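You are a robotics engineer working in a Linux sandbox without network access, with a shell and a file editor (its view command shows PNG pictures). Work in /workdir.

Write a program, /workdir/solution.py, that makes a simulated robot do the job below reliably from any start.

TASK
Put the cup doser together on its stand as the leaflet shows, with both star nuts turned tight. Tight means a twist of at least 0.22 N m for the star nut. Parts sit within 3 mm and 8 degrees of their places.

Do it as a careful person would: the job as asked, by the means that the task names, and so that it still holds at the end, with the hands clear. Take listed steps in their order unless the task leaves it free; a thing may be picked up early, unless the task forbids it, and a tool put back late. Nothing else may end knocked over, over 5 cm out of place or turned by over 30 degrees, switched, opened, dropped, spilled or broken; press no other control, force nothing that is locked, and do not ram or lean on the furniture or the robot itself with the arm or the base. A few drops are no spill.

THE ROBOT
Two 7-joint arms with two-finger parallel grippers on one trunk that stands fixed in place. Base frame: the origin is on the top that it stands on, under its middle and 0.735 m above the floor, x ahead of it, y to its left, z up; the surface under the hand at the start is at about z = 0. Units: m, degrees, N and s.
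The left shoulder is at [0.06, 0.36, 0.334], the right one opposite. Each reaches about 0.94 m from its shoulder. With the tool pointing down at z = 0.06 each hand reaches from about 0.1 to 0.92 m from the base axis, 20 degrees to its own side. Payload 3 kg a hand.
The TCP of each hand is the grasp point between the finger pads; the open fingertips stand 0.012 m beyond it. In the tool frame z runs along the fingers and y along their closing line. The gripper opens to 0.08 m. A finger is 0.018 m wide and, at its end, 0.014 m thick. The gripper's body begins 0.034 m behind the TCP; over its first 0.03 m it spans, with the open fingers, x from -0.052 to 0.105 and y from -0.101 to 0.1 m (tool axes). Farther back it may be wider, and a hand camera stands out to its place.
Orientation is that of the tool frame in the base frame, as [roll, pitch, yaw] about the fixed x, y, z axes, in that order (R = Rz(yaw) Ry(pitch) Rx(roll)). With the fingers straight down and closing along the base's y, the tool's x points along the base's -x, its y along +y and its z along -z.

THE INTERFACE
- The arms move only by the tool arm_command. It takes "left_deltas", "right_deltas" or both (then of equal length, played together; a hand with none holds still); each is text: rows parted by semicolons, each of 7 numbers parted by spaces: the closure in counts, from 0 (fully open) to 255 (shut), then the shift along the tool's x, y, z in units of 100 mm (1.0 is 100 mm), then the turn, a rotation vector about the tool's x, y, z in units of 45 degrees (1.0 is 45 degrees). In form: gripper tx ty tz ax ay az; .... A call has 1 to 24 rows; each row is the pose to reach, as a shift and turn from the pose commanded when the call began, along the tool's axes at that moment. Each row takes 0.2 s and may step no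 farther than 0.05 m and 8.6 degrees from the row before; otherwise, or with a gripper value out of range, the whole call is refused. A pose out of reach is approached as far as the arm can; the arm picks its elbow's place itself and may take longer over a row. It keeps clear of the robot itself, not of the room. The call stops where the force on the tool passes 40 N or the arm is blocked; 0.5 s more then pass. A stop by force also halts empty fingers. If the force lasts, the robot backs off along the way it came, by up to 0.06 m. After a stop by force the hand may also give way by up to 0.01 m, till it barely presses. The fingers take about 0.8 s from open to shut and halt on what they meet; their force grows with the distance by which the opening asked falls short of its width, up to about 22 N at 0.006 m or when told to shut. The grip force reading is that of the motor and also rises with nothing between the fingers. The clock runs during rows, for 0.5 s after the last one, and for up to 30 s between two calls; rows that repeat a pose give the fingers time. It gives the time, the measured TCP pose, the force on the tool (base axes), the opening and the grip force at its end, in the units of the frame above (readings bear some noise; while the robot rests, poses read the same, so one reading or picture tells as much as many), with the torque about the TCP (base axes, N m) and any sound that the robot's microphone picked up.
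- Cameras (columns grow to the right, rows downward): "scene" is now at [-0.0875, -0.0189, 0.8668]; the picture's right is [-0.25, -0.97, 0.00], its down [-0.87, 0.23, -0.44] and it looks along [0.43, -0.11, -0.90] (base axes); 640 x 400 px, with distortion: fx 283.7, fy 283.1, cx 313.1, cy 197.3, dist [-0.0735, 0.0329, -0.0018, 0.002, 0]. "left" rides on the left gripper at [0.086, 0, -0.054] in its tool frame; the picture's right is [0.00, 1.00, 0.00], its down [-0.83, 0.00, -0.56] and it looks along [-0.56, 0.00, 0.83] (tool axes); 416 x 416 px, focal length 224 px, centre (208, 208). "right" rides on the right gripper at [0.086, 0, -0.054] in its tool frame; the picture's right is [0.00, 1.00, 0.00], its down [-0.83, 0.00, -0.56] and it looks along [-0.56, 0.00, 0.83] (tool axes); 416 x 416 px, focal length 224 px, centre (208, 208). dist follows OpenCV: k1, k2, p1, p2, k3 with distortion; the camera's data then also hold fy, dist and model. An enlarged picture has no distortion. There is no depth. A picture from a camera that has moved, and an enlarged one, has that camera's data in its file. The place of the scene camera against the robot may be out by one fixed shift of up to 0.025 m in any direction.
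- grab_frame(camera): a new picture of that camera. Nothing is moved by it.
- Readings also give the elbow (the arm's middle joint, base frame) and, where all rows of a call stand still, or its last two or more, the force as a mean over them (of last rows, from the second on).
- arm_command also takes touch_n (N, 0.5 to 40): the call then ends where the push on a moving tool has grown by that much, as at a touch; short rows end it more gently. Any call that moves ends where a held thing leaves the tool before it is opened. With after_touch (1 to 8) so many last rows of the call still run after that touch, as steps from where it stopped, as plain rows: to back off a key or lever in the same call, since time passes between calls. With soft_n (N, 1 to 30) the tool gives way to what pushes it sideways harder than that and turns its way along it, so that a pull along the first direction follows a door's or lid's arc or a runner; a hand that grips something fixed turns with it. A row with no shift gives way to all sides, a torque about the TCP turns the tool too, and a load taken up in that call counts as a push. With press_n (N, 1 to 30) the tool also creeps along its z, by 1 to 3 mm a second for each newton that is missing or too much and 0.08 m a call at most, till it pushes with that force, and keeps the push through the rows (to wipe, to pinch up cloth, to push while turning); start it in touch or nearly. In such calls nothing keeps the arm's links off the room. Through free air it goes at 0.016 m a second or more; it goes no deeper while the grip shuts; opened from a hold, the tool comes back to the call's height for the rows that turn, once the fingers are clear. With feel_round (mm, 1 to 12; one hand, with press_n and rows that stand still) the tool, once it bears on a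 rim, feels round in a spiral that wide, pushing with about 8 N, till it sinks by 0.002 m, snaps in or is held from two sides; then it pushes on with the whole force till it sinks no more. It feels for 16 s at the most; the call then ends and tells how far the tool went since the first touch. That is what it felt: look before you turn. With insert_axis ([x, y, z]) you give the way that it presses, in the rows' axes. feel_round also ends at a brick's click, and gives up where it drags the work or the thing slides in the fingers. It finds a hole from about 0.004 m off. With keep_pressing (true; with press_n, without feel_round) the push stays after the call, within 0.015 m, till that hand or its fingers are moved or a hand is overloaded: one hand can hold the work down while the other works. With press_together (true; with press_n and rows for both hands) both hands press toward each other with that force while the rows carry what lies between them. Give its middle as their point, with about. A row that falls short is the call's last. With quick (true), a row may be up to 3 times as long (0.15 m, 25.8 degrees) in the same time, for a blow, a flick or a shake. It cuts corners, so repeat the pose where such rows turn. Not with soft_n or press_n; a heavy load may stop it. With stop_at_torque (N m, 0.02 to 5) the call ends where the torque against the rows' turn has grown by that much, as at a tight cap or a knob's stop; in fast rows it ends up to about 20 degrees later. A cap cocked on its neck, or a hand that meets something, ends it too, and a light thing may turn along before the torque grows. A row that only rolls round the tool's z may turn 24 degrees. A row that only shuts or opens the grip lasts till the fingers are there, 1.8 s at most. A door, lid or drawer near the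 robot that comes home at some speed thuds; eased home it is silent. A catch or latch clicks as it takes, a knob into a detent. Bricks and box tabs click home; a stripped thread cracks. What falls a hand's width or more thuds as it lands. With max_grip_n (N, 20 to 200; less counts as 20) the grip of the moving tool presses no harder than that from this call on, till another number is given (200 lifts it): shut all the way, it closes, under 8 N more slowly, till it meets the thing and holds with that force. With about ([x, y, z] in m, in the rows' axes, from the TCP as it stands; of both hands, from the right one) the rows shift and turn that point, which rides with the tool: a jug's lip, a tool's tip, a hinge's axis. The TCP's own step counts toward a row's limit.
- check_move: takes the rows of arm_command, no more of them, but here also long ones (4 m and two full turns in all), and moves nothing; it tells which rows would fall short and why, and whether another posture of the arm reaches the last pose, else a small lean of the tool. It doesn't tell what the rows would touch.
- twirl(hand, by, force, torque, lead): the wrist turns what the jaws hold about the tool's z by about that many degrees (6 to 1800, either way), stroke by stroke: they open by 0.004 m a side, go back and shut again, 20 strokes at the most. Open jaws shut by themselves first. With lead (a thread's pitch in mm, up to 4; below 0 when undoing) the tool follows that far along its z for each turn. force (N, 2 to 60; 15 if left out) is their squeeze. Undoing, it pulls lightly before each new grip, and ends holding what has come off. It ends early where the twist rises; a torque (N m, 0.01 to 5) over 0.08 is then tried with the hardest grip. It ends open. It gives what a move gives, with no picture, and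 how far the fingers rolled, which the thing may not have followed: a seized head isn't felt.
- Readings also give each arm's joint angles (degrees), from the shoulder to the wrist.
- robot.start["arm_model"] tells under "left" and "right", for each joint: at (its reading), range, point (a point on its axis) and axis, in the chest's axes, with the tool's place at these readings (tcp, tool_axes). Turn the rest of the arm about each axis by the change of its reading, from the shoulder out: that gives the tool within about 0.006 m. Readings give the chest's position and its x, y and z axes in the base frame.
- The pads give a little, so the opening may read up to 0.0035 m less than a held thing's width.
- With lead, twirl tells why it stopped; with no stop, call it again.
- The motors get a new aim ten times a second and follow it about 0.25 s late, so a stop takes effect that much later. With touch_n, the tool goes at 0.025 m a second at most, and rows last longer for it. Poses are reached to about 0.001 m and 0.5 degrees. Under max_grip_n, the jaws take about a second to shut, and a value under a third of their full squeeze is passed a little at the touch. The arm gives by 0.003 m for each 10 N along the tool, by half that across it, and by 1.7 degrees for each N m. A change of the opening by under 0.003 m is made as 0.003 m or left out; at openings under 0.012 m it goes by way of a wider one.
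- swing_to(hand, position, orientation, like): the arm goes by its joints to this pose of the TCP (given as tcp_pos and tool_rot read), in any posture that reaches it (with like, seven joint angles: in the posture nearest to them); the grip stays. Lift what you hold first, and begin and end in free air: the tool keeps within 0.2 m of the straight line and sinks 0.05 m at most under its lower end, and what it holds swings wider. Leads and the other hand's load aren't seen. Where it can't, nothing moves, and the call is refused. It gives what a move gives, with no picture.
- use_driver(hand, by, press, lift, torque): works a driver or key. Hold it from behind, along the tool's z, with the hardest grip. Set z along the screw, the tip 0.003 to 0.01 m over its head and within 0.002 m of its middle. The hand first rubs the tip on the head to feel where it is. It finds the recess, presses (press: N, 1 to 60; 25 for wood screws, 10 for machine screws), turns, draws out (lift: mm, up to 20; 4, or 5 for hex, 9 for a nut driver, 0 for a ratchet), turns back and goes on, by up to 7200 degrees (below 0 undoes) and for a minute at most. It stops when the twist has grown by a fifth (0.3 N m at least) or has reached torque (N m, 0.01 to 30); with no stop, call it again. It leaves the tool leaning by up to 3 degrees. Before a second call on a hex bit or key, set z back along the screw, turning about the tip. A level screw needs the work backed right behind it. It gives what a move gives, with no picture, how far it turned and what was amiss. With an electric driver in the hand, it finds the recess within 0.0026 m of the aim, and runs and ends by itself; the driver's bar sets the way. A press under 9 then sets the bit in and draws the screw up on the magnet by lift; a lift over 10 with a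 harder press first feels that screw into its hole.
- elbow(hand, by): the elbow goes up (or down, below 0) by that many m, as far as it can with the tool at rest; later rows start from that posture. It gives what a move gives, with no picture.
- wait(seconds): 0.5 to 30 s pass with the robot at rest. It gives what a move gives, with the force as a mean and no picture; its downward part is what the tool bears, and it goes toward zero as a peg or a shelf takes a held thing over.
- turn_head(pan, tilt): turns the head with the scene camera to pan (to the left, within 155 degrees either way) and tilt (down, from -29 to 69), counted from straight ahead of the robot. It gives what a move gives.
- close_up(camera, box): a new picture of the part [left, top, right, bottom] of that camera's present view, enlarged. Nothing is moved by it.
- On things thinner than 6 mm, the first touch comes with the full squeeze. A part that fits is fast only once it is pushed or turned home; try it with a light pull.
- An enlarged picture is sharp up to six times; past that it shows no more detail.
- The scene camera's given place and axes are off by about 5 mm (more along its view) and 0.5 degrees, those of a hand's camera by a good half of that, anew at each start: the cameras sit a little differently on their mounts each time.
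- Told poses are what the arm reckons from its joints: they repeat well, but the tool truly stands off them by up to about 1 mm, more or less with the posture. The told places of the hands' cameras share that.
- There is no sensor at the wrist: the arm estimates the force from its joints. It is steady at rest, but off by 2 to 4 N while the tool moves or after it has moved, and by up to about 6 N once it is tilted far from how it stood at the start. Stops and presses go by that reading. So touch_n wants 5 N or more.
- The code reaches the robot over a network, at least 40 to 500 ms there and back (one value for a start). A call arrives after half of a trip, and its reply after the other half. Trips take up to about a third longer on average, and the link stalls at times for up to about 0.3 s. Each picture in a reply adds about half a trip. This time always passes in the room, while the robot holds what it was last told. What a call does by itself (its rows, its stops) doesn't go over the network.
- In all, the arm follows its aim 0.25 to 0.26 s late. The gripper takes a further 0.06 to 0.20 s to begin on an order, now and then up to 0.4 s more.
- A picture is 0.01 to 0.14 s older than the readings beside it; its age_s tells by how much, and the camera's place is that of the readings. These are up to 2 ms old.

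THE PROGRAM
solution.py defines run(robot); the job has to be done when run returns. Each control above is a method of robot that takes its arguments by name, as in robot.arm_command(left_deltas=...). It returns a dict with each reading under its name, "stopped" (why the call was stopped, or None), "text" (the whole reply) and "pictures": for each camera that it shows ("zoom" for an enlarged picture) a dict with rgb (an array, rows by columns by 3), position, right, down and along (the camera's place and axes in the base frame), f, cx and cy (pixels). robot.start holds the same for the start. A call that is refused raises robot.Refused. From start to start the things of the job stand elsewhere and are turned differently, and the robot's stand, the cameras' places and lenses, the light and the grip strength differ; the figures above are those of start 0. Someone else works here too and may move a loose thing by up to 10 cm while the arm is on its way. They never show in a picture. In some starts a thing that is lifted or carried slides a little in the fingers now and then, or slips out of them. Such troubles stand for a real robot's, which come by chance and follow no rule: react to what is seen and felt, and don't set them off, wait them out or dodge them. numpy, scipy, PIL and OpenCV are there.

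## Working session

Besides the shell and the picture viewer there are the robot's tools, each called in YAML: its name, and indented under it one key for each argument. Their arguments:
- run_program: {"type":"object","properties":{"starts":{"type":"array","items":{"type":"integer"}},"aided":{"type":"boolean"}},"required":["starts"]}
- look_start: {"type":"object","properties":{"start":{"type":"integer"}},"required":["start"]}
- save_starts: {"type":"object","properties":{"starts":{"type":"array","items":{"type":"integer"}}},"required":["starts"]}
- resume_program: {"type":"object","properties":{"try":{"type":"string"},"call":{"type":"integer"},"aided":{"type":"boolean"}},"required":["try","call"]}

Start 0 reads:
t: 0.0
left_tcp_pos: [0.5199, 0.2022, 0.2958]
left_tool_rot: [-180.0, 0.0, 179.9]
left_ft_force: [0.0, 0.0, 0.0]
left_wrist_torque: [0.0, 0.0, 0.0]
left_width: 0.0802
left_gripper_force: 0.0
left_joint angles: [12.8, -8.1, 6.0, 133.5, 1.0, 54.6, 18.0]
left_elbow: [0.0939, 0.3432, 0.658]
right_tcp_pos: [0.5228, -0.2311, 0.3927]
right_tool_rot: [-180.0, 0.0, -180.0]
right_ft_force: [0.0, 0.0, 0.0]
right_wrist_torque: [0.0, 0.0, 0.0]
right_width: 0.0802
right_gripper_force: 0.1
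right_joint angles: [9.4, -13.9, 5.6, 124.9, 1.5, 68.9, 14.4]
right_elbow: [0.0621, -0.351, 0.6609]
chest position: [-0.0001, -0.0001, 0.3339]
chest axes: [[1.0, 0.0, 0.0], [0.0, 1.0, 0.0], [0.0, 0.0, 1.0]]
head pan, tilt: [-14.6, 63.7]
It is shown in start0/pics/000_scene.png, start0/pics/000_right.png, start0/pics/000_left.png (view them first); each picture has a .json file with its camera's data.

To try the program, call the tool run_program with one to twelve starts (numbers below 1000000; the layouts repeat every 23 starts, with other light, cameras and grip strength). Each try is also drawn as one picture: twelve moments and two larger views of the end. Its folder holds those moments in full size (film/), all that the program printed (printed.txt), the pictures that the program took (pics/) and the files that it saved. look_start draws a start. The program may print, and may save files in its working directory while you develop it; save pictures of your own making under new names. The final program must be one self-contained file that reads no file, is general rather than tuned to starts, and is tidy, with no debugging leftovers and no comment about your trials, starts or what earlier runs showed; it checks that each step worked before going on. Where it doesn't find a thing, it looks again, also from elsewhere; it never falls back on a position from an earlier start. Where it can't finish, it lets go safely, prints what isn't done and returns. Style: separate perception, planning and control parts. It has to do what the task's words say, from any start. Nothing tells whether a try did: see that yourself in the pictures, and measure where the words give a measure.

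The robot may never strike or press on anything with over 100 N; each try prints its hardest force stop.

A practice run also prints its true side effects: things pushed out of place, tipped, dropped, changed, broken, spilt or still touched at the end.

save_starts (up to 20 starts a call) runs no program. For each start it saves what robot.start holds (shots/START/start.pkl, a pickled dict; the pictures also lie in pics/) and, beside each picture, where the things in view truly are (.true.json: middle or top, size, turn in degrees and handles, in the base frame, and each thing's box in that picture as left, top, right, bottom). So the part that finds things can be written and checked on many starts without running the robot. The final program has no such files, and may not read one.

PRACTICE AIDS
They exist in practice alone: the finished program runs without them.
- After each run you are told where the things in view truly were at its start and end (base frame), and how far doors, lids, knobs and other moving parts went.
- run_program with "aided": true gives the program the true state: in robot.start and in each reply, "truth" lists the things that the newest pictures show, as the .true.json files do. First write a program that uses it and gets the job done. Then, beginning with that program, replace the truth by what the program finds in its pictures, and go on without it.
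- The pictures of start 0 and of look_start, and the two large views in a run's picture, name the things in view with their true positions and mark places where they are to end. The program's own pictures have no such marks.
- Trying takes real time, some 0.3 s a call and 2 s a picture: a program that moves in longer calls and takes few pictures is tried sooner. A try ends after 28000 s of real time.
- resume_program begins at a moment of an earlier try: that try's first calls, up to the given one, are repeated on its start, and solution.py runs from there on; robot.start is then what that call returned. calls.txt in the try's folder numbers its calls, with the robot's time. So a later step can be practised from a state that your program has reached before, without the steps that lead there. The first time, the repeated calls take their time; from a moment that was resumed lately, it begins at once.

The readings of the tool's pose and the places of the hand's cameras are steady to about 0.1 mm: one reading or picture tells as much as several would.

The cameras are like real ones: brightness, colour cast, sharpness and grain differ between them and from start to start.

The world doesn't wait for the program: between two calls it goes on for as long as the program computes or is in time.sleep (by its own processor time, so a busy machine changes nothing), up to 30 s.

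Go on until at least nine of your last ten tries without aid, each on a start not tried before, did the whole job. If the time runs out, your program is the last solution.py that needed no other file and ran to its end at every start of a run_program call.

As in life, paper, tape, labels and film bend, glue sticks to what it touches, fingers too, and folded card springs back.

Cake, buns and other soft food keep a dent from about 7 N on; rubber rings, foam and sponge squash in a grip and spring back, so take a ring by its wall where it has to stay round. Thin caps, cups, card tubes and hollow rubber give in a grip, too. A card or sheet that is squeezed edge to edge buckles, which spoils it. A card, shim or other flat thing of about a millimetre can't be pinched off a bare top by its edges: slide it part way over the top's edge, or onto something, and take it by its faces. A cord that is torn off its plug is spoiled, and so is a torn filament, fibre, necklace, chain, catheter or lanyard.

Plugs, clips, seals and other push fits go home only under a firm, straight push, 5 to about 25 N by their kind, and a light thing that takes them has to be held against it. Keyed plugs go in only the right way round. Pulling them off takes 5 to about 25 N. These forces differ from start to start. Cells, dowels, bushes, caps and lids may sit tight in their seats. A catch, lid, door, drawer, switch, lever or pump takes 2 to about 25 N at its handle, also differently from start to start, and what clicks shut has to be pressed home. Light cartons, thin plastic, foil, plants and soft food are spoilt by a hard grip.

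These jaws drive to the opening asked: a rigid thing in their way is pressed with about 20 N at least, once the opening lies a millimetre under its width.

```bash
cd /workdir; ls -laR . | head -60; cat start0/pics/*.json; nproc; free -g; python3 -c "import sys, numpy, scipy, cv2, PIL; print(sys.version, numpy.__version__, scipy.__version__, cv2.__version__, PIL.__version__)"
```

```text
.:
total 16
drwxr-xr-x  4 agent agent 4096 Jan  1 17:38 .
drwxr-xr-x 22 root  root  4096 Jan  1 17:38 ..
drwxr-xr-x  2 agent agent 4096 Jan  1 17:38 pics
drwxr-xr-x  3 agent agent 4096 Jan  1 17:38 start0

./pics:
total 8
drwxr-xr-x 2 agent agent 4096 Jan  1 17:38 .
drwxr-xr-x 4 agent agent 4096 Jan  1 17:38 ..

./start0:
total 12
drwxr-xr-x 3 agent agent 4096 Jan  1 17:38 .
drwxr-xr-x 4 agent agent 4096 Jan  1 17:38 ..
drwxr-xr-x 2 agent agent 4096 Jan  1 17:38 pics

./start0/pics:
total 888
drwxr-xr-x 2 agent agent   4096 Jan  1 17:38 .
drwxr-xr-x 3 agent agent   4096 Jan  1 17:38 ..
-rw-r--r-- 1 agent agent    196 Jan  1  1970 000_left.json
-rw-r--r-- 1 agent agent 212604 Jan  1  1970 000_left.png
-rw-r--r-- 1 agent agent    198 Jan  1  1970 000_right.json
-rw-r--r-- 1 agent agent 239837 Jan  1  1970 000_right.png
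-rw-r--r-- 1 agent agent    279 Jan  1  1970 000_scene.json
-rw-r--r-- 1 agent agent 430082 Jan  1  1970 000_scene.png
{"position": [0.4333, 0.2026, 0.3498], "right": [0.0026, 1.0, 0.0001], "down": [0.8273, -0.0022, 0.5618], "along": [0.5618, -0.0014, -0.8273], "f": 224.4, "cx": 208.0, "cy": 208.0, "age_s": 0.082}{"position": [0.4358, -0.2311, 0.4482], "right": [0.0008, 1.0, -0.0001], "down": [0.8269, -0.0006, 0.5624], "along": [0.5624, -0.0005, -0.8269], "f": 224.4, "cx": 208.0, "cy": 208.0, "age_s": 0.095}{"position": [-0.0875, -0.0189, 0.8668], "right": [-0.2518, -0.9678, 0.0], "down": [-0.8677, 0.2258, -0.4429], "along": [0.4286, -0.1115, -0.8966], "f": 283.7, "cx": 313.1, "cy": 197.3, "fy": 283.1, "dist": [-0.0735, 0.0329, -0.0018, 0.002, 0], "model": "radial", "age_s": 0.073}2
               total        used        free      shared  buff/cache   available
Mem:               3           0           3           0           0           3
Swap:              0           0           0
3.13.15 (main, Aug  5 2026, 12:25:43) [GCC 15.3.0] 2.3.5 1.16.1 4.12.0 12.3.0
```

View /workdir/start0/pics/000_scene.png

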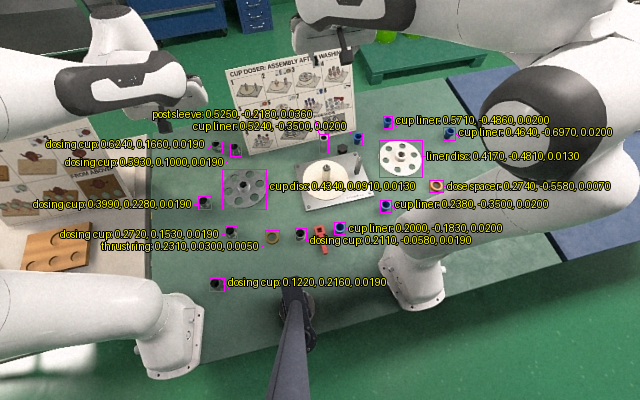

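View /workdir/start0/pics/000_right.png

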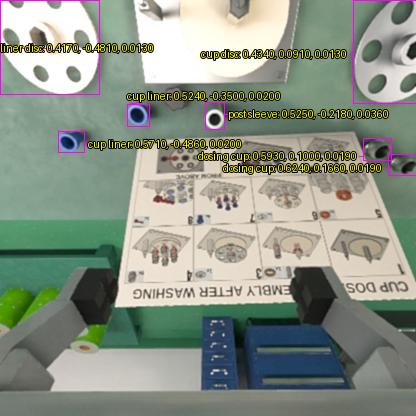

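View /workdir/start0/pics/000_left.png

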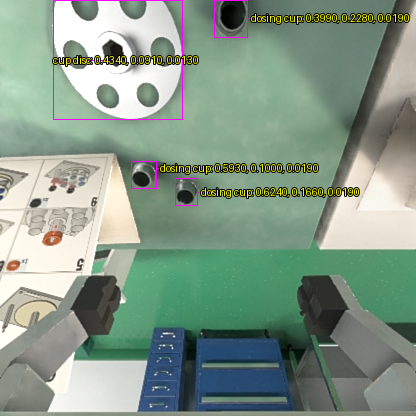

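save_starts:
  starts: [0,1,2,3,4,5,6,7,8,9,10,11]

```text
shots/0: start.pkl, pics/000_scene.true.json, pics/000_right.true.json, pics/000_left.true.json
shots/1: start.pkl, pics/000_scene.true.json, pics/000_right.true.json, pics/000_left.true.json
shots/2: start.pkl, pics/000_scene.true.json, pics/000_right.true.json, pics/000_left.true.json
shots/3: start.pkl, pics/000_scene.true.json, pics/000_right.true.json, pics/000_left.true.json
shots/4: start.pkl, pics/000_scene.true.json, pics/000_right.true.json, pics/000_left.true.json
shots/5: start.pkl, pics/000_scene.true.json, pics/000_right.true.json, pics/000_left.true.json
shots/6: start.pkl, pics/000_scene.true.json, pics/000_right.true.json, pics/000_left.true.json
shots/7: start.pkl, pics/000_scene.true.json, pics/000_right.true.json, pics/000_left.true.json
shots/8: start.pkl, pics/000_scene.true.json, pics/000_right.true.json, pics/000_left.true.json
shots/9: start.pkl, pics/000_scene.true.json, pics/000_right.true.json, pics/000_left.true.json
shots/10: start.pkl, pics/000_scene.true.json, pics/000_right.true.json, pics/000_left.true.json
shots/11: start.pkl, pics/000_scene.true.json, pics/000_right.true.json, pics/000_left.true.json
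```

```bash
cd /workdir; cat > solution.py <<'EOF'
import numpy as np
from PIL import Image
def run(robot):
    s = robot.start
    print({k:v for k,v in s.items() if k!='pictures'})
    r = robot.close_up(camera='scene', box=[215,40,375,160])
    print(r['text'])
    r = robot.close_up(camera='scene', box=[280,130,400,220])
    r = robot.close_up(camera='scene', box=[250,200,370,270])
    r = robot.close_up(camera='right', box=[110,110,390,320])
    r = robot.close_up(camera='right', box=[110,200,250,320])
    r = robot.close_up(camera='right', box=[240,200,390,320])
    r = robot.close_up(camera='right', box=[120,120,260,240])
    r = robot.close_up(camera='right', box=[240,120,380,240])
EOF
```

```text
(no output)
```

run_program:
  starts: [0]
  aided: true

```text
start 0: the program ran to its end; ended at 2 s after 8 calls; force stops 0; side effects: none; picture: runs/002_start0/film.png
truly, at the start (base frame, m): thrust ring middle [0.231, 0.03, 0.005], turned -116.0 degrees; cup disc middle [0.434, 0.091, 0.013], turned -88.0 degrees; dose spacer middle [0.274, -0.558, 0.007], turned 88.0 degrees; liner disc middle [0.417, -0.481, 0.013], turned -91.0 degrees; dosing cup middle [0.399, 0.228, 0.019], turned 143.0 degrees; dosing cup middle [0.122, 0.216, 0.019], turned 88.0 degrees; cup liner middle [0.2, -0.183, 0.02], turned 78.0 degrees; dosing cup middle [0.272, 0.153, 0.019], turned -29.0 degrees; cup liner middle [0.571, -0.486, 0.02], turned -121.0 degrees; dosing cup middle [0.211, -0.058, 0.019], turned 106.0 degrees; cup liner middle [0.464, -0.697, 0.02], turned 78.0 degrees; dosing cup middle [0.593, 0.1, 0.019], turned -73.0 degrees; cup liner middle [0.238, -0.35, 0.02], turned -174.0 degrees; dosing cup middle [0.624, 0.166, 0.019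], turned 16.0 degrees; cup liner middle [0.524, -0.35, 0.02], turned -103.0 degrees; post sleeve middle [0.525, -0.218, 0.036], turned 23.0 degrees
truly, at the end (base frame, m): thrust ring middle [0.231, 0.03, 0.005], turned -116.0 degrees; cup disc middle [0.434, 0.091, 0.013], turned -88.0 degrees; dose spacer middle [0.274, -0.558, 0.007], turned 88.0 degrees; liner disc middle [0.417, -0.481, 0.013], turned -91.0 degrees; dosing cup middle [0.399, 0.228, 0.019], turned 143.0 degrees; dosing cup middle [0.122, 0.216, 0.019], turned 88.0 degrees; cup liner middle [0.2, -0.183, 0.02], turned 78.0 degrees; dosing cup middle [0.272, 0.153, 0.019], turned -29.0 degrees; cup liner middle [0.571, -0.486, 0.02], turned -121.0 degrees; dosing cup middle [0.211, -0.058, 0.019], turned 106.0 degrees; cup liner middle [0.464, -0.697, 0.02], turned 78.0 degrees; dosing cup middle [0.593, 0.1, 0.019], turned -73.0 degrees; cup liner middle [0.238, -0.35, 0.02], turned -174.0 degrees; dosing cup middle [0.624, 0.166, 0.019], turned 16.0 degrees; cup liner middle [0.524, -0.35, 0.02], turned -103.0 degrees; post sleeve middle [0.525, -0.218, 0.036], turned 23.0 degrees
: 'dosing cup', 'centre': [0.211, -0.058, 0.019], 'size': [0.037, 0.037, 0.038], 'yaw': 106.0, 'tilt': 0, 'foot_top_z': [0.0, 0.039]}, {'name': 'cup liner', 'centre': [0.464, -0.697, 0.02], 'size': [0.034, 0.032, 0.04], 'yaw': 78.0, 'tilt': 0, 'foot_top_z': [0.0, 0.04]}, {'name': 'dosing cup', 'centre': [0.593, 0.1, 0.019], 'size': [0.037, 0.037, 0.038], 'yaw': -73.0, 'tilt': 0, 'foot_top_z': [0.0, 0.039]}, {'name': 'cup liner', 'centre': [0.238, -0.35, 0.02], 'size': [0.034, 0.032, 0.04], 'yaw': -174.0, 'tilt': 0, 'foot_top_z': [0.0, 0.04]}, {'name': 'dosing cup', 'centre': [0.624, 0.166, 0.019], 'size': [0.037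, 0.037, 0.038], 'yaw': 16.0, 'tilt': 0, 'foot_top_z': [0.0, 0.039]}, {'name': 'cup liner', 'centre': [0.524, -0.35, 0.02], 'size': [0.034, 0.032, 0.04], 'yaw': -103.0, 'tilt': 0, 'foot_top_z': [0.0, 0.04]}, {'name': 'post sleeve', 'centre': [0.525, -0.218, 0.036], 'size': [0.03, 0.03, 0.071], 'yaw': 23.0, 'tilt': 0, 'foot_top_z': [0.0, 0.071]}], 'arm_model': {'left': {'at': [12.84, -8.08, 5.95, 133.51, 1.0, 54.56, 18.04], 'range': [[-164.0, 164.0], [-99.0, 99.0], [-164.0, 164.0], [6.0, 174.0], [-164.0, 164.0], [-33.0, 179.0], [-209.0, 119.0]], 'point': [[0.06, 0.36, 0.0], [0.06, 0.36, 0.0], [0.0167, 0.3699, 0.3129], [0.094, 0.3435, 0.3244], [0.4362, 0.2298, 0.1688], [0.4362, 0.2298, 0.1688], [0.5198, 0.2024, 0.0618]], 'axis': [[0.0, 0.0, -1.0], [0.2223, 0.975, 0.0], [0.1371, -0.0313, -0.9901], [0.3212, 0.9469, 0.0146], [-0.774, 0.2536, 0.5802], [0.3116, 0.9502, 0.0003], [0.0003, -0.0005, 1.0]], 'slides': [False, False, False, False, False, False, False], 'tcp': [0.5198, 0.2024, -0.0382], 'tool_axes': [[-1.0, 0.002, 0.0003], [0.002, 1.0, 0.0005], [-0.0003, 0.0005, -1.0]]}, 'right': {'at': [9.43, -13.95, 5.63, 124.91, 1.46, 68.93, 14.38], 'range': [[-164.0, 164.0], [-99.0, 99.0], [-164.0, 164.0], [6.0, 174.0], [-164.0, 164.0], [-33.0, 179.0], [-209.0, 119.0]], 'point': [[0.06, -0.36, 0.0], [0.06, -0.36, 0.0], [-0.0151, -0.3725, 0.3067], [0.0622, -0.3514, 0.3265], [0.4375, -0.2531, 0.2657], [0.4375, -0.2531, 0.2657], [0.5228, -0.2312, 0.1588]], 'axis': [[0.0, 0.0, 1.0], [-0.1639, 0.9865, 0.0], [-0.2377, -0.0395, 0.9705], [-0.257, 0.9661, -0.0236], [0.9042, 0.2317, -0.3588], [-0.2482, 0.9687, 0.0001], [0.0007, 0.0003, -1.0]], 'slides': [False, False, False, False, False, False, False], 'tcp': [0.5229, -0.2312, 0.0588], 'tool_axes': [[-1.0, 0.0001, -0.0007], [0.0001, 1.0, 0.0003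], [0.0007, 0.0003, -1.0]]}}}
3.20 times; it has an f, cx and cy of its own
```

```bash
cd /workdir; ls -R runs/002_start0 shots/0; cat runs/002_start0/calls.txt; cat runs/002_start0/printed.txt | head -c 6000; echo; cat shots/0/pics/000_scene.true.json
```

```text
runs/002_start0:
calls.txt
film
film.png
pics
printed.txt
solution.py

runs/002_start0/film:
00_0s.png
01_0s.png
02_0s.png
03_0s.png
04_0s.png
05_0s.png
06_2s.png
07_2s.png
08_2s.png
09_2s.png
10_2s.png
11_2s.png

runs/002_start0/pics:
000_left.json
000_left.png
000_right.json
000_right.png
000_scene.json
000_scene.png
001_zoom.json
001_zoom.png
002_zoom.json
002_zoom.png
003_zoom.json
003_zoom.png
004_zoom.json
004_zoom.png
005_zoom.json
005_zoom.png
006_zoom.json
006_zoom.png
007_zoom.json
007_zoom.png
008_zoom.json
008_zoom.png

shots/0:
pics
start.pkl

shots/0/pics:
000_left.json
000_left.png
000_left.true.json
000_right.json
000_right.png
000_right.true.json
000_scene.json
000_scene.png
000_scene.true.json
1 0.1 s close_up
2 0.3 s close_up
3 0.6 s close_up
4 0.8 s close_up
5 1.0 s close_up
6 1.2 s close_up
7 1.4 s close_up
8 1.6 s close_up
{'stopped': None, 'text': 't: 0.0\nleft_tcp_pos: [0.5199, 0.2022, 0.2958]\nleft_tool_rot: [-180.0, 0.0, 179.9]\nleft_ft_force: [0.0, 0.0, 0.0]\nleft_wrist_torque: [0.0, 0.0, 0.0]\nleft_width: 0.0802\nleft_gripper_force: 0.0\nleft_joint angles: [12.8, -8.1, 6.0, 133.5, 1.0, 54.6, 18.0]\nleft_elbow: [0.0939, 0.3432, 0.658]\nright_tcp_pos: [0.5228, -0.2311, 0.3927]\nright_tool_rot: [-180.0, 0.0, -180.0]\nright_ft_force: [0.0, 0.0, 0.0]\nright_wrist_torque: [0.0, 0.0, 0.0]\nright_width: 0.0802\nright_gripper_force: 0.1\nright_joint angles: [9.4, -13.9, 5.6, 124.9, 1.5, 68.9, 14.4]\nright_elbow: [0.0621, -0.351, 0.6609]\nchest position: [-0.0001, -0.0001, 0.3339]\nchest axes: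 [[1.0, 0.0, 0.0], [0.0, 1.0, 0.0], [0.0, 0.0, 1.0]]\nhead pan, tilt: [-14.6, 63.7]', 't': 0.0, 'left_tcp_pos': [0.5199, 0.2022, 0.2958], 'left_tool_rot': [-180.0, 0.0, 179.9], 'left_ft_force': [0.0, 0.0, 0.0], 'left_wrist_torque': [0.0, 0.0, 0.0], 'left_width': 0.0802, 'left_gripper_force': 0.0, 'left_joint angles': [12.8, -8.1, 6.0, 133.5, 1.0, 54.6, 18.0], 'left_elbow': [0.0939, 0.3432, 0.658], 'right_tcp_pos': [0.5228, -0.2311, 0.3927], 'right_tool_rot': [-180.0, 0.0, -180.0], 'right_ft_force': [0.0, 0.0, 0.0], 'right_wrist_torque': [0.0, 0.0, 0.0], 'right_width': 0.0802, 'right_gripper_force': 0.1, 'right_joint angles': [9.4, -13.9, 5.6, 124.9, 1.5, 68.9, 14.4], 'right_elbow': [0.0621, -0.351, 0.6609], 'chest position': [-0.0001, -0.0001, 0.3339], 'chest axes': [[1.0, 0.0, 0.0], [0.0, 1.0, 0.0], [0.0, 0.0, 1.0]], 'head pan, tilt': [-14.6, 63.7], 'truth': [{'name': 'thrust ring', 'centre': [0.231, 0.03, 0.005], 'size': [0.044, 0.044, 0.01], 'yaw': -116.0, 'tilt': 0, 'foot_top_z': [0.0, 0.01]}, {'name': 'cup disc', 'centre': [0.434, 0.091, 0.013], 'size': [0.156, 0.156, 0.026], 'yaw': -88.0, 'tilt': 0, 'foot_top_z': [0.0, 0.026]}, {'name': 'dose spacer', 'centre': [0.274, -0.558, 0.007], 'size': [0.042, 0.042, 0.014], 'yaw': 88.0, 'tilt': 0, 'foot_top_z': [0.0, 0.014]}, {'name': 'liner disc', 'centre': [0.417, -0.481, 0.013], 'size': [0.156, 0.156, 0.026], 'yaw': -91.0, 'tilt': 0, 'foot_top_z': [0.0, 0.026]}, {'name': 'dosing cup', 'centre': [0.399, 0.228, 0.019], 'size': [0.037, 0.037, 0.038], 'yaw': 143.0, 'tilt': 0, 'foot_top_z': [0.0, 0.039]}, {'name': 'dosing cup', 'centre': [0.122, 0.216, 0.019], 'size': [0.037, 0.037, 0.038], 'yaw': 88.0, 'tilt': 0, 'foot_top_z': [0.0, 0.039]}, {'name': 'cup liner', 'centre': [0.2, -0.183, 0.02], 'size': [0.034, 0.032, 0.04], 'yaw':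 78.0, 'tilt': 0, 'foot_top_z': [0.0, 0.04]}, {'name': 'dosing cup', 'centre': [0.272, 0.153, 0.019], 'size': [0.037, 0.037, 0.038], 'yaw': -29.0, 'tilt': 0, 'foot_top_z': [0.0, 0.039]}, {'name': 'cup liner', 'centre': [0.571, -0.486, 0.02], 'size': [0.034, 0.032, 0.04], 'yaw': -121.0, 'tilt': 0, 'foot_top_z': [0.0, 0.04]}, {'name': 'dosing cup', 'centre': [0.211, -0.058, 0.019], 'size': [0.037, 0.037, 0.038], 'yaw': 106.0, 'tilt': 0, 'foot_top_z': [0.0, 0.039]}, {'name': 'cup liner', 'centre': [0.464, -0.697, 0.02], 'size': [0.034, 0.032, 0.04], 'yaw': 78.0, 'tilt': 0, 'foot_top_z': [0.0, 0.04]}, {'name': 'dosing cup', 'centre': [0.593, 0.1, 0.019], 'size': [0.037, 0.037, 0.038], 'yaw': -73.0, 'tilt': 0, 'foot_top_z': [0.0, 0.039]}, {'name': 'cup liner', 'centre': [0.238, -0.35, 0.02], 'size': [0.034, 0.032, 0.04], 'yaw': -174.0, 'tilt': 0, 'foot_top_z': [0.0, 0.04]}, {'name': 'dosing cup', 'centre': [0.624, 0.166, 0.019], 'size': [0.037, 0.037, 0.038], 'yaw': 16.0, 'tilt': 0, 'foot_top_z': [0.0, 0.039]}, {'name': 'cup liner', 'centre': [0.524, -0.35, 0.02], 'size': [0.034, 0.032, 0.04], 'yaw': -103.0, 'tilt': 0, 'foot_top_z': [0.0, 0.04]}, {'name': 'post sleeve', 'centre': [0.525, -0.218, 0.036], 'size': [0.03, 0.03, 0.071], 'yaw': 23.0, 'tilt': 0, 'foot_top_z': [0.0, 0.071]}], 'arm_model': {'left': {'at': [12.84, -8.08, 5.95, 133.51, 1.0, 54.56, 18.04], 'range': [[-164.0, 164.0], [-99.0, 99.0], [-164.0, 164.0], [6.0, 174.0], [-164.0, 164.0], [-33.0, 179.0], [-209.0, 119.0]], 'point': [[0.06, 0.36, 0.0], [0.06, 0.36, 0.0], [0.0167, 0.3699, 0.3129], [0.094, 0.3435, 0.3244], [0.4362, 0.2298, 0.1688], [0.4362, 0.2298, 0.1688], [0.5198, 0.2024, 0.0618]], 'axis': [[0.0, 0.0, -1.0], [0.2223, 0.975, 0.0], [0.1371, -0.0313, -0.9901], [0.3212, 0.9469, 0.0146], [-0.774, 0.2536,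 0.5802], [0.3116, 0.9502, 0.0003], [0.0003, -0.0005, 1.0]], 'slides': [False, False, False, False, False, False, False], 'tcp': [0.5198, 0.2024, -0.0382], 'tool_axes': [[-1.0, 0.002, 0.0003], [0.002, 1.0, 0.0005], [-0.0003, 0.0005, -1.0]]}, 'right': {'at': [9.43, -13.95, 5.63, 124.91, 1.46, 68.93, 14.38], 'range': [[-164.0, 164.0], [-99.0, 99.0], [-164.0, 164.0], [6.0, 174.0], [-164.0, 164.0], [-33.0, 179.0], [-209.0, 119.0]], 'point': [[0.06, -0.36, 0.0], [0.06, -0.36, 0.0], [-0.0151, -0.3725, 0.3067], [0.0622, -0.3514, 0.3265], [0.4375, -0.2531, 0.2657], [0.4375, -0.2531, 0.2657], [0.5228, -0.2312, 0.1588]], 'axis': [[0.0, 0.0, 1.0], [-0.1639, 0.9865, 0.0], [-0.2377, -0.0395, 0.9705], [-0.257, 0.9661, -0.0236], [0.9042, 0.2317, -0.3588], [-0.2482, 0.9687, 0.0001], [0.0007, 0.0003, -1.0]], 'slides': [False, False, False, False, False, False, False], 'tcp': [0.5229, -0.2312, 0.0588], 'tool_axes': [[-1.0, 0.0001, -0.0007], [0.0001, 1.0, 0.0003], [0.0007, 0.0003, -1.0]]}}}
3.20 times; it has an f, cx and cy of its own

{"time_s": 0.0, "things": [{"name": "thrust ring", "centre": [0.231, 0.03, 0.005], "size": [0.044, 0.044, 0.01], "yaw": -116.0, "tilt": 0, "foot_top_z": [0.0, 0.01], "box": [265, 230, 279, 245]}, {"name": "cup disc", "centre": [0.434, 0.091, 0.013], "size": [0.156, 0.156, 0.026], "yaw": -88.0, "tilt": 0, "foot_top_z": [0.0, 0.026], "box": [222, 169, 266, 209]}, {"name": "dose spacer", "centre": [0.274, -0.558, 0.007], "size": [0.042, 0.042, 0.014], "yaw": 88.0, "tilt": 0, "foot_top_z": [0.0, 0.014], "box": [429, 180, 443, 192]}, {"name": "liner disc", "centre": [0.417, -0.481, 0.013], "size": [0.156, 0.156, 0.026], "yaw": -91.0, "tilt": 0, "foot_top_z": [0.0, 0.026], "box": [379, 140, 422, 177]}, {"name": "dosing cup", "centre": [0.399, 0.228, 0.019], "size":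 [0.037, 0.037, 0.038], "yaw": 143.0, "tilt": 0, "foot_top_z": [0.0, 0.039], "box": [198, 196, 211, 209]}, {"name": "dosing cup", "centre": [0.122, 0.216, 0.019], "size": [0.037, 0.037, 0.038], "yaw": 88.0, "tilt": 0, "foot_top_z": [0.0, 0.039], "box": [209, 278, 224, 291]}, {"name": "cup liner", "centre": [0.2, -0.183, 0.02], "size": [0.034, 0.032, 0.04], "yaw": 78.0, "tilt": 0, "foot_top_z": [0.0, 0.04], "box": [334, 222, 345, 234]}, {"name": "dosing cup", "centre": [0.272, 0.153, 0.019], "size": [0.037, 0.037, 0.038], "yaw": -29.0, "tilt": 0, "foot_top_z": [0.0, 0.039], "box": [225, 226, 237, 239]}, {"name": "cup liner", "centre": [0.571, -0.486, 0.02], "size": [0.034, 0.032, 0.04], "yaw": -121.0, "tilt": 0, "foot_top_z": [0.0, 0.04], "box": [383, 116, 392, 128]}, {"name": "dosing cup", "centre": [0.211, -0.058, 0.019], "size": [0.037, 0.037, 0.038], "yaw": 106.0, "tilt": 0, "foot_top_z": [0.0, 0.039], "box": [295, 228, 306, 241]}, {"name": "cup liner", "centre": [0.464, -0.697, 0.02], "size": [0.034, 0.032, 0.04], "yaw": 78.0, "tilt": 0, "foot_top_z": [0.0, 0.04], "box": [443, 127, 455, 140]}, {"name": "dosing cup", "centre": [0.593, 0.1, 0.019], "size": [0.037, 0.037, 0.038], "yaw": -73.0, "tilt": 0, "foot_top_z": [0.0, 0.039], "box": [230, 143, 241, 156]}, {"name": "cup liner", "centre": [0.238, -0.35, 0.02], "size": [0.034, 0.032, 0.04], "yaw": -174.0, "tilt": 0, "foot_top_z": [0.0, 0.04], "box": [380, 200, 391, 212]}, {"name": "dosing cup", "centre": [0.624, 0.166, 0.019], "size": [0.037, 0.037, 0.038], "yaw": 16.0, "tilt": 0, "foot_top_z": [0.0, 0.039], "box": [211, 141, 222, 153]}, {"name": "cup liner", "centre": [0.524, -0.35, 0.02], "size": [0.034, 0.032, 0.04], "yaw": -103.0, "tilt": 0, "foot_top_z": [0.0, 0.04], "box": [353, 133, 362, 145]}, {"name": "post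 sleeve", "centre": [0.525, -0.218, 0.036], "size": [0.03, 0.03, 0.071], "yaw": 23.0, "tilt": 0, "foot_top_z": [0.0, 0.071], "box": [319, 134, 328, 153]}]}
```

View /workdir/runs/002_start0/pics/001_zoom.png

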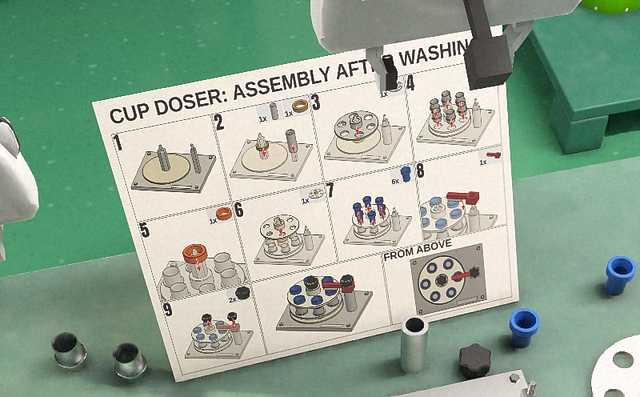

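View /workdir/runs/002_start0/pics/002_zoom.png

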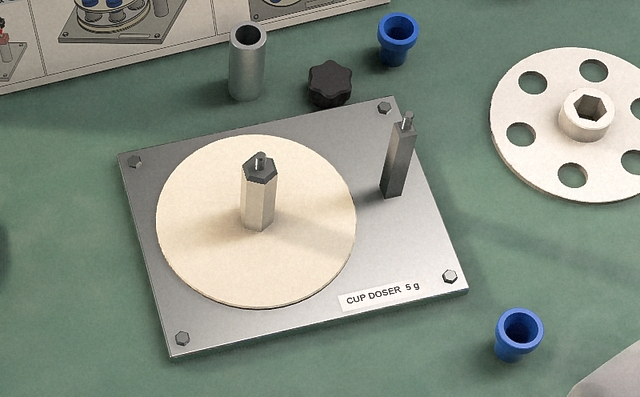

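View /workdir/runs/002_start0/pics/003_zoom.png

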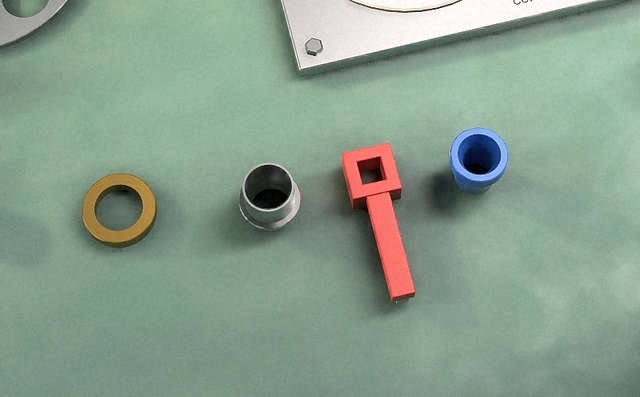

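View /workdir/runs/002_start0/pics/004_zoom.png

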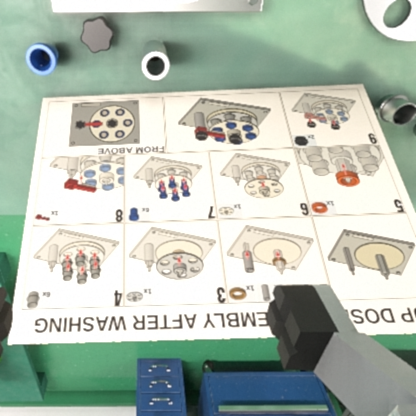

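View /workdir/runs/002_start0/film.png

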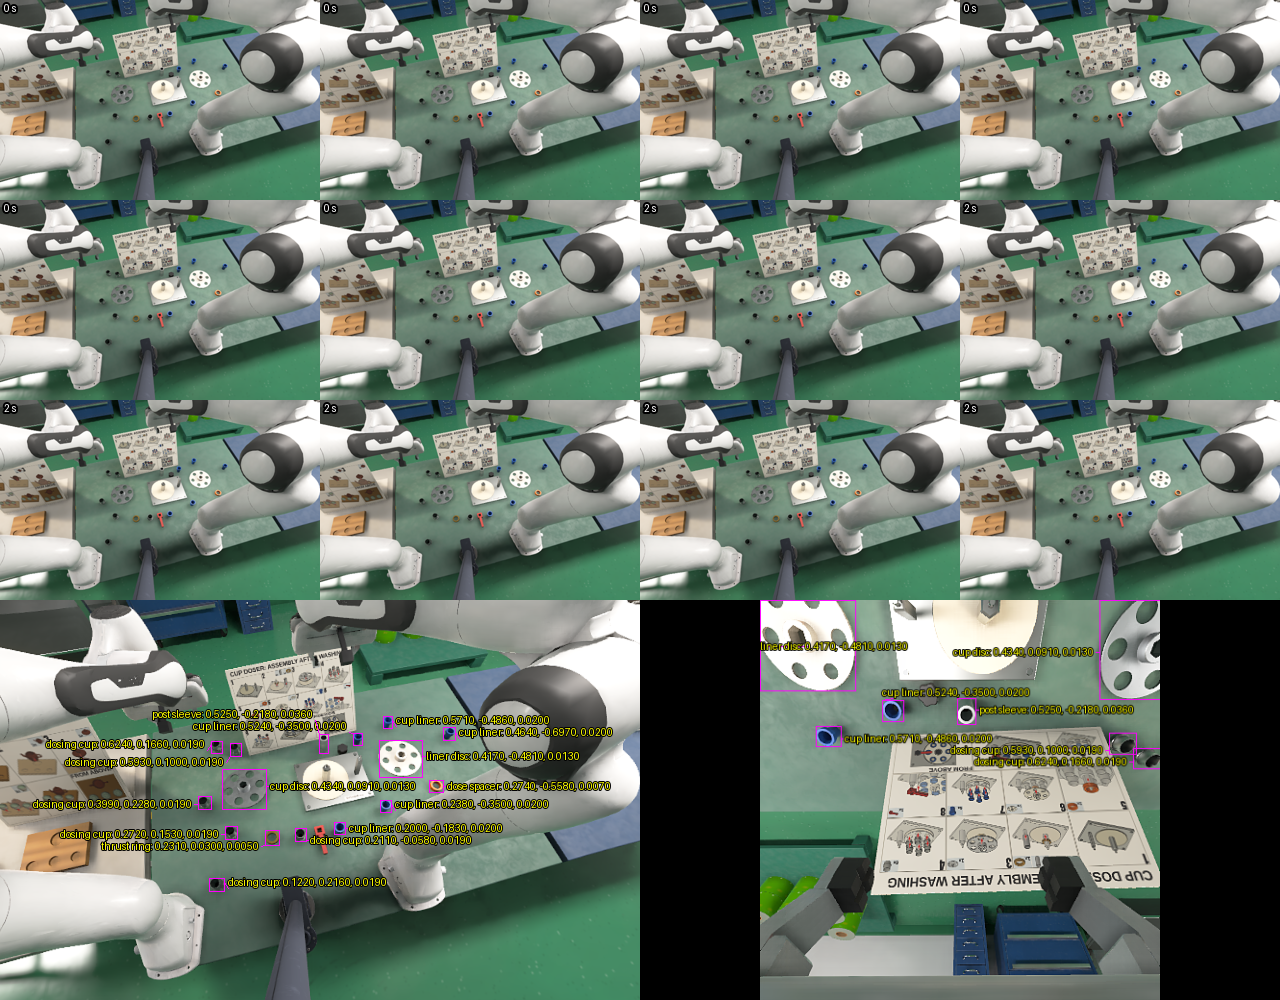

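```bash
cd /workdir; mkdir -p v; cat > mont.py <<'EOF'
import sys
from PIL import Image, ImageDraw
def mont(files, out, cols, scale=1.0, label=True):
    ims=[Image.open(f).convert('RGB') for f in files]
    w=max(i.width for i in ims); h=max(i.height for i in ims)
    w=int(w*scale); h=int(h*scale)
    rows=(len(ims)+cols-1)//cols
    M=Image.new('RGB',(w*cols,h*rows))
    for k,i in enumerate(ims):
        if scale!=1: i=i.resize((int(i.width*scale),int(i.height*scale)),Image.LANCZOS)
        if label: ImageDraw.Draw(i).text((3,3),files[k][-28:],fill=(255,255,0))
        M.paste(i,((k%cols)*w,(k//cols)*h))
    M.save(out)
if __name__=='__main__':
    mont(sys.argv[4:],sys.argv[1],int(sys.argv[2]),float(sys.argv[3]))
EOF
python3 mont.py v/a.png 2 1 shots/{1,2,3,4,5,6}/pics/000_scene.png; python3 mont.py v/b.png 2 1 shots/{7,8,9,10,11,0}/pics/000_scene.png
python3 - <<'EOF'
import json,pickle
for s in range(12):
    d=pickle.load(open(f'/workdir/shots/{s}/start.pkl','rb'))
    print(s,d['left_tcp_pos'],d['left_tool_rot'],d['right_tcp_pos'],d['right_tool_rot'],d['head pan, tilt'],d['chest position'], d['pictures']['scene']['position'])
    t=json.load(open(f'/workdir/shots/{s}/pics/000_scene.true.json'))
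    print('   ',[(x['name'],x['centre'][:2]) for x in t['things']])
    print('   ',{x['name']:x['size'] for x in t['things']})
EOF
```

```text
0 [0.5199, 0.2022, 0.2958] [-180.0, 0.0, 179.9] [0.5228, -0.2311, 0.3927] [-180.0, 0.0, -180.0] [-14.6, 63.7] [-0.0001, -0.0001, 0.3339] [-0.0875 -0.0189  0.8668]
    [('thrust ring', [0.231, 0.03]), ('cup disc', [0.434, 0.091]), ('dose spacer', [0.274, -0.558]), ('liner disc', [0.417, -0.481]), ('dosing cup', [0.399, 0.228]), ('dosing cup', [0.122, 0.216]), ('cup liner', [0.2, -0.183]), ('dosing cup', [0.272, 0.153]), ('cup liner', [0.571, -0.486]), ('dosing cup', [0.211, -0.058]), ('cup liner', [0.464, -0.697]), ('dosing cup', [0.593, 0.1]), ('cup liner', [0.238, -0.35]), ('dosing cup', [0.624, 0.166]), ('cup liner', [0.524, -0.35]), ('post sleeve', [0.525, -0.218])]
    {'thrust ring': [0.044, 0.044, 0.01], 'cup disc': [0.156, 0.156, 0.026], 'dose spacer': [0.042, 0.042, 0.014], 'liner disc': [0.156, 0.156, 0.026], 'dosing cup': [0.037, 0.037, 0.038], 'cup liner': [0.034, 0.032, 0.04], 'post sleeve': [0.03, 0.03, 0.071]}
1 [0.555, 0.0744, 0.3234] [-179.9, 0.0, -179.9] [0.3964, -0.4268, 0.3526] [-180.0, 0.0, -180.0] [-18.7, 63.3] [-0.0, 0.0003, 0.3339] [-0.0885 -0.0243  0.8673]
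    [('thrust ring', [0.247, -0.254]), ('cup disc', [0.304, 0.161]), ('dose spacer', [0.195, -0.167]), ('liner disc', [0.389, -0.325]), ('dosing cup', [0.236, -0.053]), ('cup liner', [0.494, -0.122]), ('dosing cup', [0.502, 0.226]), ('cup liner', [0.614, -0.584]), ('dosing cup', [0.197, 0.003]), ('cup liner', [0.624, -0.408]), ('dosing cup', [0.335, 0.043]), ('cup liner', [0.447, -0.568]), ('dosing cup', [0.156, 0.182]), ('cup liner', [0.418, -0.47]), ('dosing cup', [0.5, 0.135]), ('cup liner', [0.528, -0.294])]
    {'thrust ring': [0.044, 0.044, 0.01], 'cup disc': [0.156, 0.156, 0.026], 'dose spacer': [0.042, 0.042, 0.014], 'liner disc': [0.156, 0.156, 0.026], 'dosing cup': [0.037, 0.037, 0.038], 'cup liner': [0.034, 0.032, 0.04]}
2 [0.5484, 0.386, 0.3772] [-179.9, 0.1, 179.9] [0.527, -0.1168, 0.3579] [-180.0, 0.0, 179.9] [-11.4, 61.7] [0.0, -0.0, 0.3337] [-0.0833 -0.0155  0.8695]
    [('thrust ring', [0.299, 0.388]), ('cup disc', [0.425, 0.155]), ('dose spacer', [0.535, -0.195]), ('liner disc', [0.391, -0.316]), ('dosing cup', [0.386, 0.329]), ('cup liner', [0.451, -0.564]), ('dosing cup', [0.216, 0.223]), ('cup liner', [0.243, -0.551]), ('dosing cup', [0.179, 0.122]), ('cup liner', [0.445, -0.47]), ('dosing cup', [0.569, 0.207]), ('cup liner', [0.233, -0.217]), ('dosing cup', [0.275, 0.31]), ('cup liner', [0.219, -0.389]), ('dosing cup', [0.263, 0.129]), ('cup liner', [0.62, -0.521])]
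    {'thrust ring': [0.044, 0.044, 0.01], 'cup disc': [0.156, 0.156, 0.026], 'dose spacer': [0.042, 0.042, 0.014], 'liner disc': [0.156, 0.156, 0.026], 'dosing cup': [0.037, 0.037, 0.038], 'cup liner': [0.034, 0.032, 0.04]}
3 [0.3263, 0.4634, 0.3627] [-179.9, -0.1, 179.9] [0.485, 0.0027, 0.3529] [-180.0, 0.0, -180.0] [-0.7, 63.4] [-0.0, 0.0, 0.3341] [-0.0845 -0.0009  0.8673]
    [('thrust ring', [0.022, 0.219]), ('cup disc', [0.351, 0.269]), ('dose spacer', [0.003, -0.121]), ('liner disc', [0.295, -0.254]), ('dosing cup', [0.175, 0.144]), ('cup liner', [0.2, -0.091]), ('dosing cup', [0.605, 0.446]), ('cup liner', [0.375, -0.379]), ('dosing cup', [0.292, 0.565]), ('cup liner', [0.33, -0.463]), ('dosing cup', [0.434, 0.436]), ('cup liner', [0.433, -0.371]), ('dosing cup', [0.237, 0.5]), ('cup liner', [0.505, -0.344]), ('dosing cup', [0.332, 0.409]), ('cup liner', [0.471, -0.482])]
    {'thrust ring': [0.044, 0.044, 0.01], 'cup disc': [0.156, 0.156, 0.026], 'dose spacer': [0.042, 0.042, 0.014], 'liner disc': [0.156, 0.156, 0.026], 'dosing cup': [0.037, 0.037, 0.038], 'cup liner': [0.034, 0.032, 0.04]}
4 [0.3822, 0.4913, 0.3984] [-180.0, -0.1, 180.0] [0.585, -0.0047, 0.3437] [-179.9, 0.1, 179.9] [-5.4, 63.6] [0.0001, -0.0001, 0.334] [-0.0852 -0.007   0.867 ]
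    [('thrust ring', [0.219, 0.104]), ('cup disc', [0.375, 0.253]), ('dose spacer', [0.671, -0.251]), ('liner disc', [0.445, -0.286]), ('dosing cup', [0.536, 0.391]), ('cup liner', [0.218, -0.282]), ('dosing cup', [0.243, 0.259]), ('cup liner', [0.382, -0.486]), ('dosing cup', [0.091, 0.2]), ('cup liner', [0.301, -0.179]), ('dosing cup', [0.11, 0.029]), ('cup liner', [0.174, -0.108]), ('dosing cup', [0.42, 0.4]), ('cup liner', [0.279, -0.326]), ('dosing cup', [0.299, 0.43]), ('post sleeve', [0.506, -0.133])]
    {'thrust ring': [0.044, 0.044, 0.01], 'cup disc': [0.156, 0.156, 0.026], 'dose spacer': [0.042, 0.042, 0.014], 'liner disc': [0.156, 0.156, 0.026], 'dosing cup': [0.037, 0.037, 0.038], 'cup liner': [0.034, 0.032, 0.04], 'post sleeve': [0.03, 0.03, 0.071]}
5 [0.3241, 0.5003, 0.3644] [180.0, 0.0, 180.0] [0.551, 0.0996, 0.3241] [179.9, 0.0, 179.9] [10.2, 65.1] [0.0, 0.0002, 0.3339] [-0.0885  0.0128  0.865 ]
    [('thrust ring', [0.271, 0.395]), ('cup disc', [0.401, 0.336]), ('dose spacer', [0.114, -0.179]), ('liner disc', [0.441, -0.192]), ('dosing cup', [0.237, 0.088]), ('cup liner', [0.305, -0.251]), ('dosing cup', [0.19, 0.46]), ('cup liner', [0.138, 0.04]), ('dosing cup', [0.464, 0.627]), ('cup liner', [0.291, -0.314]), ('dosing cup', [0.202, 0.537]), ('cup liner', [0.182, -0.075]), ('dosing cup', [0.481, 0.5]), ('cup liner', [0.541, -0.409]), ('dosing cup', [0.285, 0.469]), ('cup liner', [0.605, -0.326])]
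    {'thrust ring': [0.044, 0.044, 0.01], 'cup disc': [0.156, 0.156, 0.026], 'dose spacer': [0.042, 0.042, 0.014], 'liner disc': [0.156, 0.156, 0.026], 'dosing cup': [0.037, 0.037, 0.038], 'cup liner': [0.034, 0.032, 0.04]}
6 [0.4448, 0.5034, 0.3323] [-180.0, 0.0, -180.0] [0.5548, 0.0769, 0.3412] [-180.0, 0.0, 180.0] [-5.0, 62.1] [-0.0001, 0.0001, 0.334] [-0.0827 -0.0068  0.869 ]
    [('cup disc', [0.373, 0.233]), ('dose spacer', [0.509, -0.096]), ('liner disc', [0.239, -0.431]), ('dosing cup', [0.575, 0.355]), ('cup liner', [0.395, -0.415]), ('dosing cup', [0.227, 0.279]), ('cup liner', [0.38, -0.308]), ('dosing cup', [0.518, 0.468]), ('cup liner', [0.629, -0.301]), ('dosing cup', [0.205, 0.381]), ('cup liner', [0.528, -0.498]), ('dosing cup', [0.487, 0.385]), ('cup liner', [0.264, -0.16]), ('dosing cup', [0.42, 0.411]), ('cup liner', [0.323, -0.268]), ('post sleeve', [0.158, -0.088])]
    {'cup disc': [0.156, 0.156, 0.026], 'dose spacer': [0.042, 0.042, 0.014], 'liner disc': [0.156, 0.156, 0.026], 'dosing cup': [0.037, 0.037, 0.038], 'cup liner': [0.034, 0.032, 0.04], 'post sleeve': [0.03, 0.03, 0.071]}
7 [0.3196, 0.4356, 0.3227] [180.0, 0.0, -180.0] [0.5452, 0.0456, 0.3693] [-180.0, 0.0, -180.0] [6.7, 62.2] [-0.0001, 0.0, 0.3341] [-0.0832  0.009   0.8688]
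    [('thrust ring', [0.229, 0.107]), ('cup disc', [0.376, 0.368]), ('dose spacer', [0.254, -0.162]), ('liner disc', [0.404, -0.168]), ('dosing cup', [0.178, -0.002]), ('cup liner', [0.14, -0.085]), ('dosing cup', [0.363, 0.55]), ('cup liner', [0.156, -0.252]), ('dosing cup', [0.291, 0.572]), ('cup liner', [0.213, -0.244]), ('dosing cup', [0.704, 0.37]), ('cup liner', [0.422, -0.405]), ('dosing cup', [0.514, 0.595]), ('cup liner', [0.323, -0.304]), ('dosing cup', [0.202, 0.413]), ('cup liner', [0.483, -0.35])]
    {'thrust ring': [0.044, 0.044, 0.01], 'cup disc': [0.156, 0.156, 0.026], 'dose spacer': [0.042, 0.042, 0.014], 'liner disc': [0.156, 0.156, 0.026], 'dosing cup': [0.037, 0.037, 0.038], 'cup liner': [0.034, 0.032, 0.04]}
8 [0.6172, 0.2763, 0.36] [180.0, 0.0, -179.9] [0.6004, -0.2487, 0.3096] [-180.0, 0.0, 180.0] [-5.8, 62.5] [-0.0001, 0.0001, 0.334] [-0.0834 -0.0078  0.8684]
    [('thrust ring', [0.197, -0.015]), ('cup disc', [0.427, 0.187]), ('dose spacer', [0.324, -0.519]), ('liner disc', [0.393, -0.39]), ('dosing cup', [0.128, -0.026]), ('cup liner', [0.272, -0.339]), ('dosing cup', [0.216, -0.113]), ('dosing cup', [0.292, 0.347]), ('cup liner', [0.333, -0.251]), ('dosing cup', [0.106, 0.069]), ('cup liner', [0.594, -0.514]), ('dosing cup', [0.49, 0.418]), ('cup liner', [0.472, -0.512]), ('dosing cup', [0.368, 0.409]), ('cup liner', [0.473, -0.634]), ('post sleeve', [0.656, -0.376])]
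    {'thrust ring': [0.044, 0.044, 0.01], 'cup disc': [0.156, 0.156, 0.026], 'dose spacer': [0.042, 0.042, 0.014], 'liner disc': [0.156, 0.156, 0.026], 'dosing cup': [0.037, 0.037, 0.038], 'cup liner': [0.034, 0.032, 0.04], 'post sleeve': [0.03, 0.03, 0.071]}
9 [0.4851, 0.0173, 0.3987] [-179.9, 0.1, 180.0] [0.3937, -0.3348, 0.311] [180.0, 0.0, -179.9] [-18.6, 65.4] [-0.0002, 0.0001, 0.334] [-0.0916 -0.023   0.8647]
    [('thrust ring', [0.235, -0.188]), ('cup disc', [0.433, 0.1]), ('dose spacer', [0.225, -0.323]), ('liner disc', [0.408, -0.497]), ('dosing cup', [0.159, -0.064]), ('cup liner', [0.559, -0.514]), ('dosing cup', [0.334, -0.042]), ('dosing cup', [0.273, -0.011]), ('cup liner', [0.555, -0.634]), ('dosing cup', [0.441, 0.286]), ('cup liner', [0.364, -0.744]), ('dosing cup', [0.074, 0.124]), ('cup liner', [0.308, -0.65]), ('dosing cup', [0.219, 0.104]), ('cup liner', [0.399, -0.653]), ('post sleeve', [0.532, -0.307])]
    {'thrust ring': [0.044, 0.044, 0.01], 'cup disc': [0.156, 0.156, 0.026], 'dose spacer': [0.042, 0.042, 0.014], 'liner disc': [0.156, 0.156, 0.026], 'dosing cup': [0.037, 0.037, 0.038], 'cup liner': [0.034, 0.032, 0.04], 'post sleeve': [0.03, 0.03, 0.071]}
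10 [0.5352, 0.1189, 0.3038] [-180.0, 0.1, 179.9] [0.4423, -0.3098, 0.3322] [180.0, -0.1, -180.0] [-18.6, 63.6] [-0.0001, 0.0001, 0.3339] [-0.0889 -0.0239  0.8669]
    [('thrust ring', [0.233, -0.059]), ('cup disc', [0.429, 0.09]), ('dose spacer', [0.105, -0.145]), ('liner disc', [0.396, -0.438]), ('dosing cup', [0.272, 0.102]), ('cup liner', [0.319, -0.756]), ('dosing cup', [0.085, -0.01]), ('cup liner', [0.203, -0.326]), ('dosing cup', [0.39, 0.33]), ('dosing cup', [0.491, 0.249]), ('dosing cup', [0.278, 0.008]), ('dosing cup', [0.58, 0.128]), ('cup liner', [0.564, -0.548]), ('post sleeve', [0.386, -0.614]), ('leaf scraper', [0.533, -0.255]), ('star nut', [0.232, -0.246])]
    {'thrust ring': [0.044, 0.044, 0.01], 'cup disc': [0.156, 0.156, 0.026], 'dose spacer': [0.042, 0.042, 0.014], 'liner disc': [0.156, 0.156, 0.026], 'dosing cup': [0.037, 0.037, 0.038], 'cup liner': [0.034, 0.032, 0.04], 'post sleeve': [0.03, 0.03, 0.071], 'leaf scraper': [0.093, 0.03, 0.02], 'star nut': [0.04, 0.034, 0.022]}
11 [0.4631, 0.3314, 0.2999] [-180.0, 0.0, -179.9] [0.4992, -0.1242, 0.358] [180.0, 0.0, -180.0] [-13.5, 62.1] [0.0, -0.0, 0.334] [-0.0846 -0.0181  0.8689]
    [('thrust ring', [0.258, -0.002]), ('cup disc', [0.406, 0.085]), ('dose spacer', [0.238, -0.339]), ('liner disc', [0.375, -0.524]), ('dosing cup', [0.353, 0.301]), ('cup liner', [0.194, -0.462]), ('dosing cup', [0.166, -0.198]), ('cup liner', [0.477, -0.71]), ('dosing cup', [0.275, 0.194]), ('cup liner', [0.661, -0.596]), ('dosing cup', [0.27, 0.077]), ('cup liner', [0.577, -0.552]), ('dosing cup', [0.176, 0.217]), ('dosing cup', [0.461, -0.066]), ('cup liner', [0.593, -0.429]), ('post sleeve', [0.525, -0.224])]
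    {'thrust ring': [0.044, 0.044, 0.01], 'cup disc': [0.156, 0.156, 0.026], 'dose spacer': [0.042, 0.042, 0.014], 'liner disc': [0.156, 0.156, 0.026], 'dosing cup': [0.037, 0.037, 0.038], 'cup liner': [0.034, 0.032, 0.04], 'post sleeve': [0.03, 0.03, 0.071]}
```

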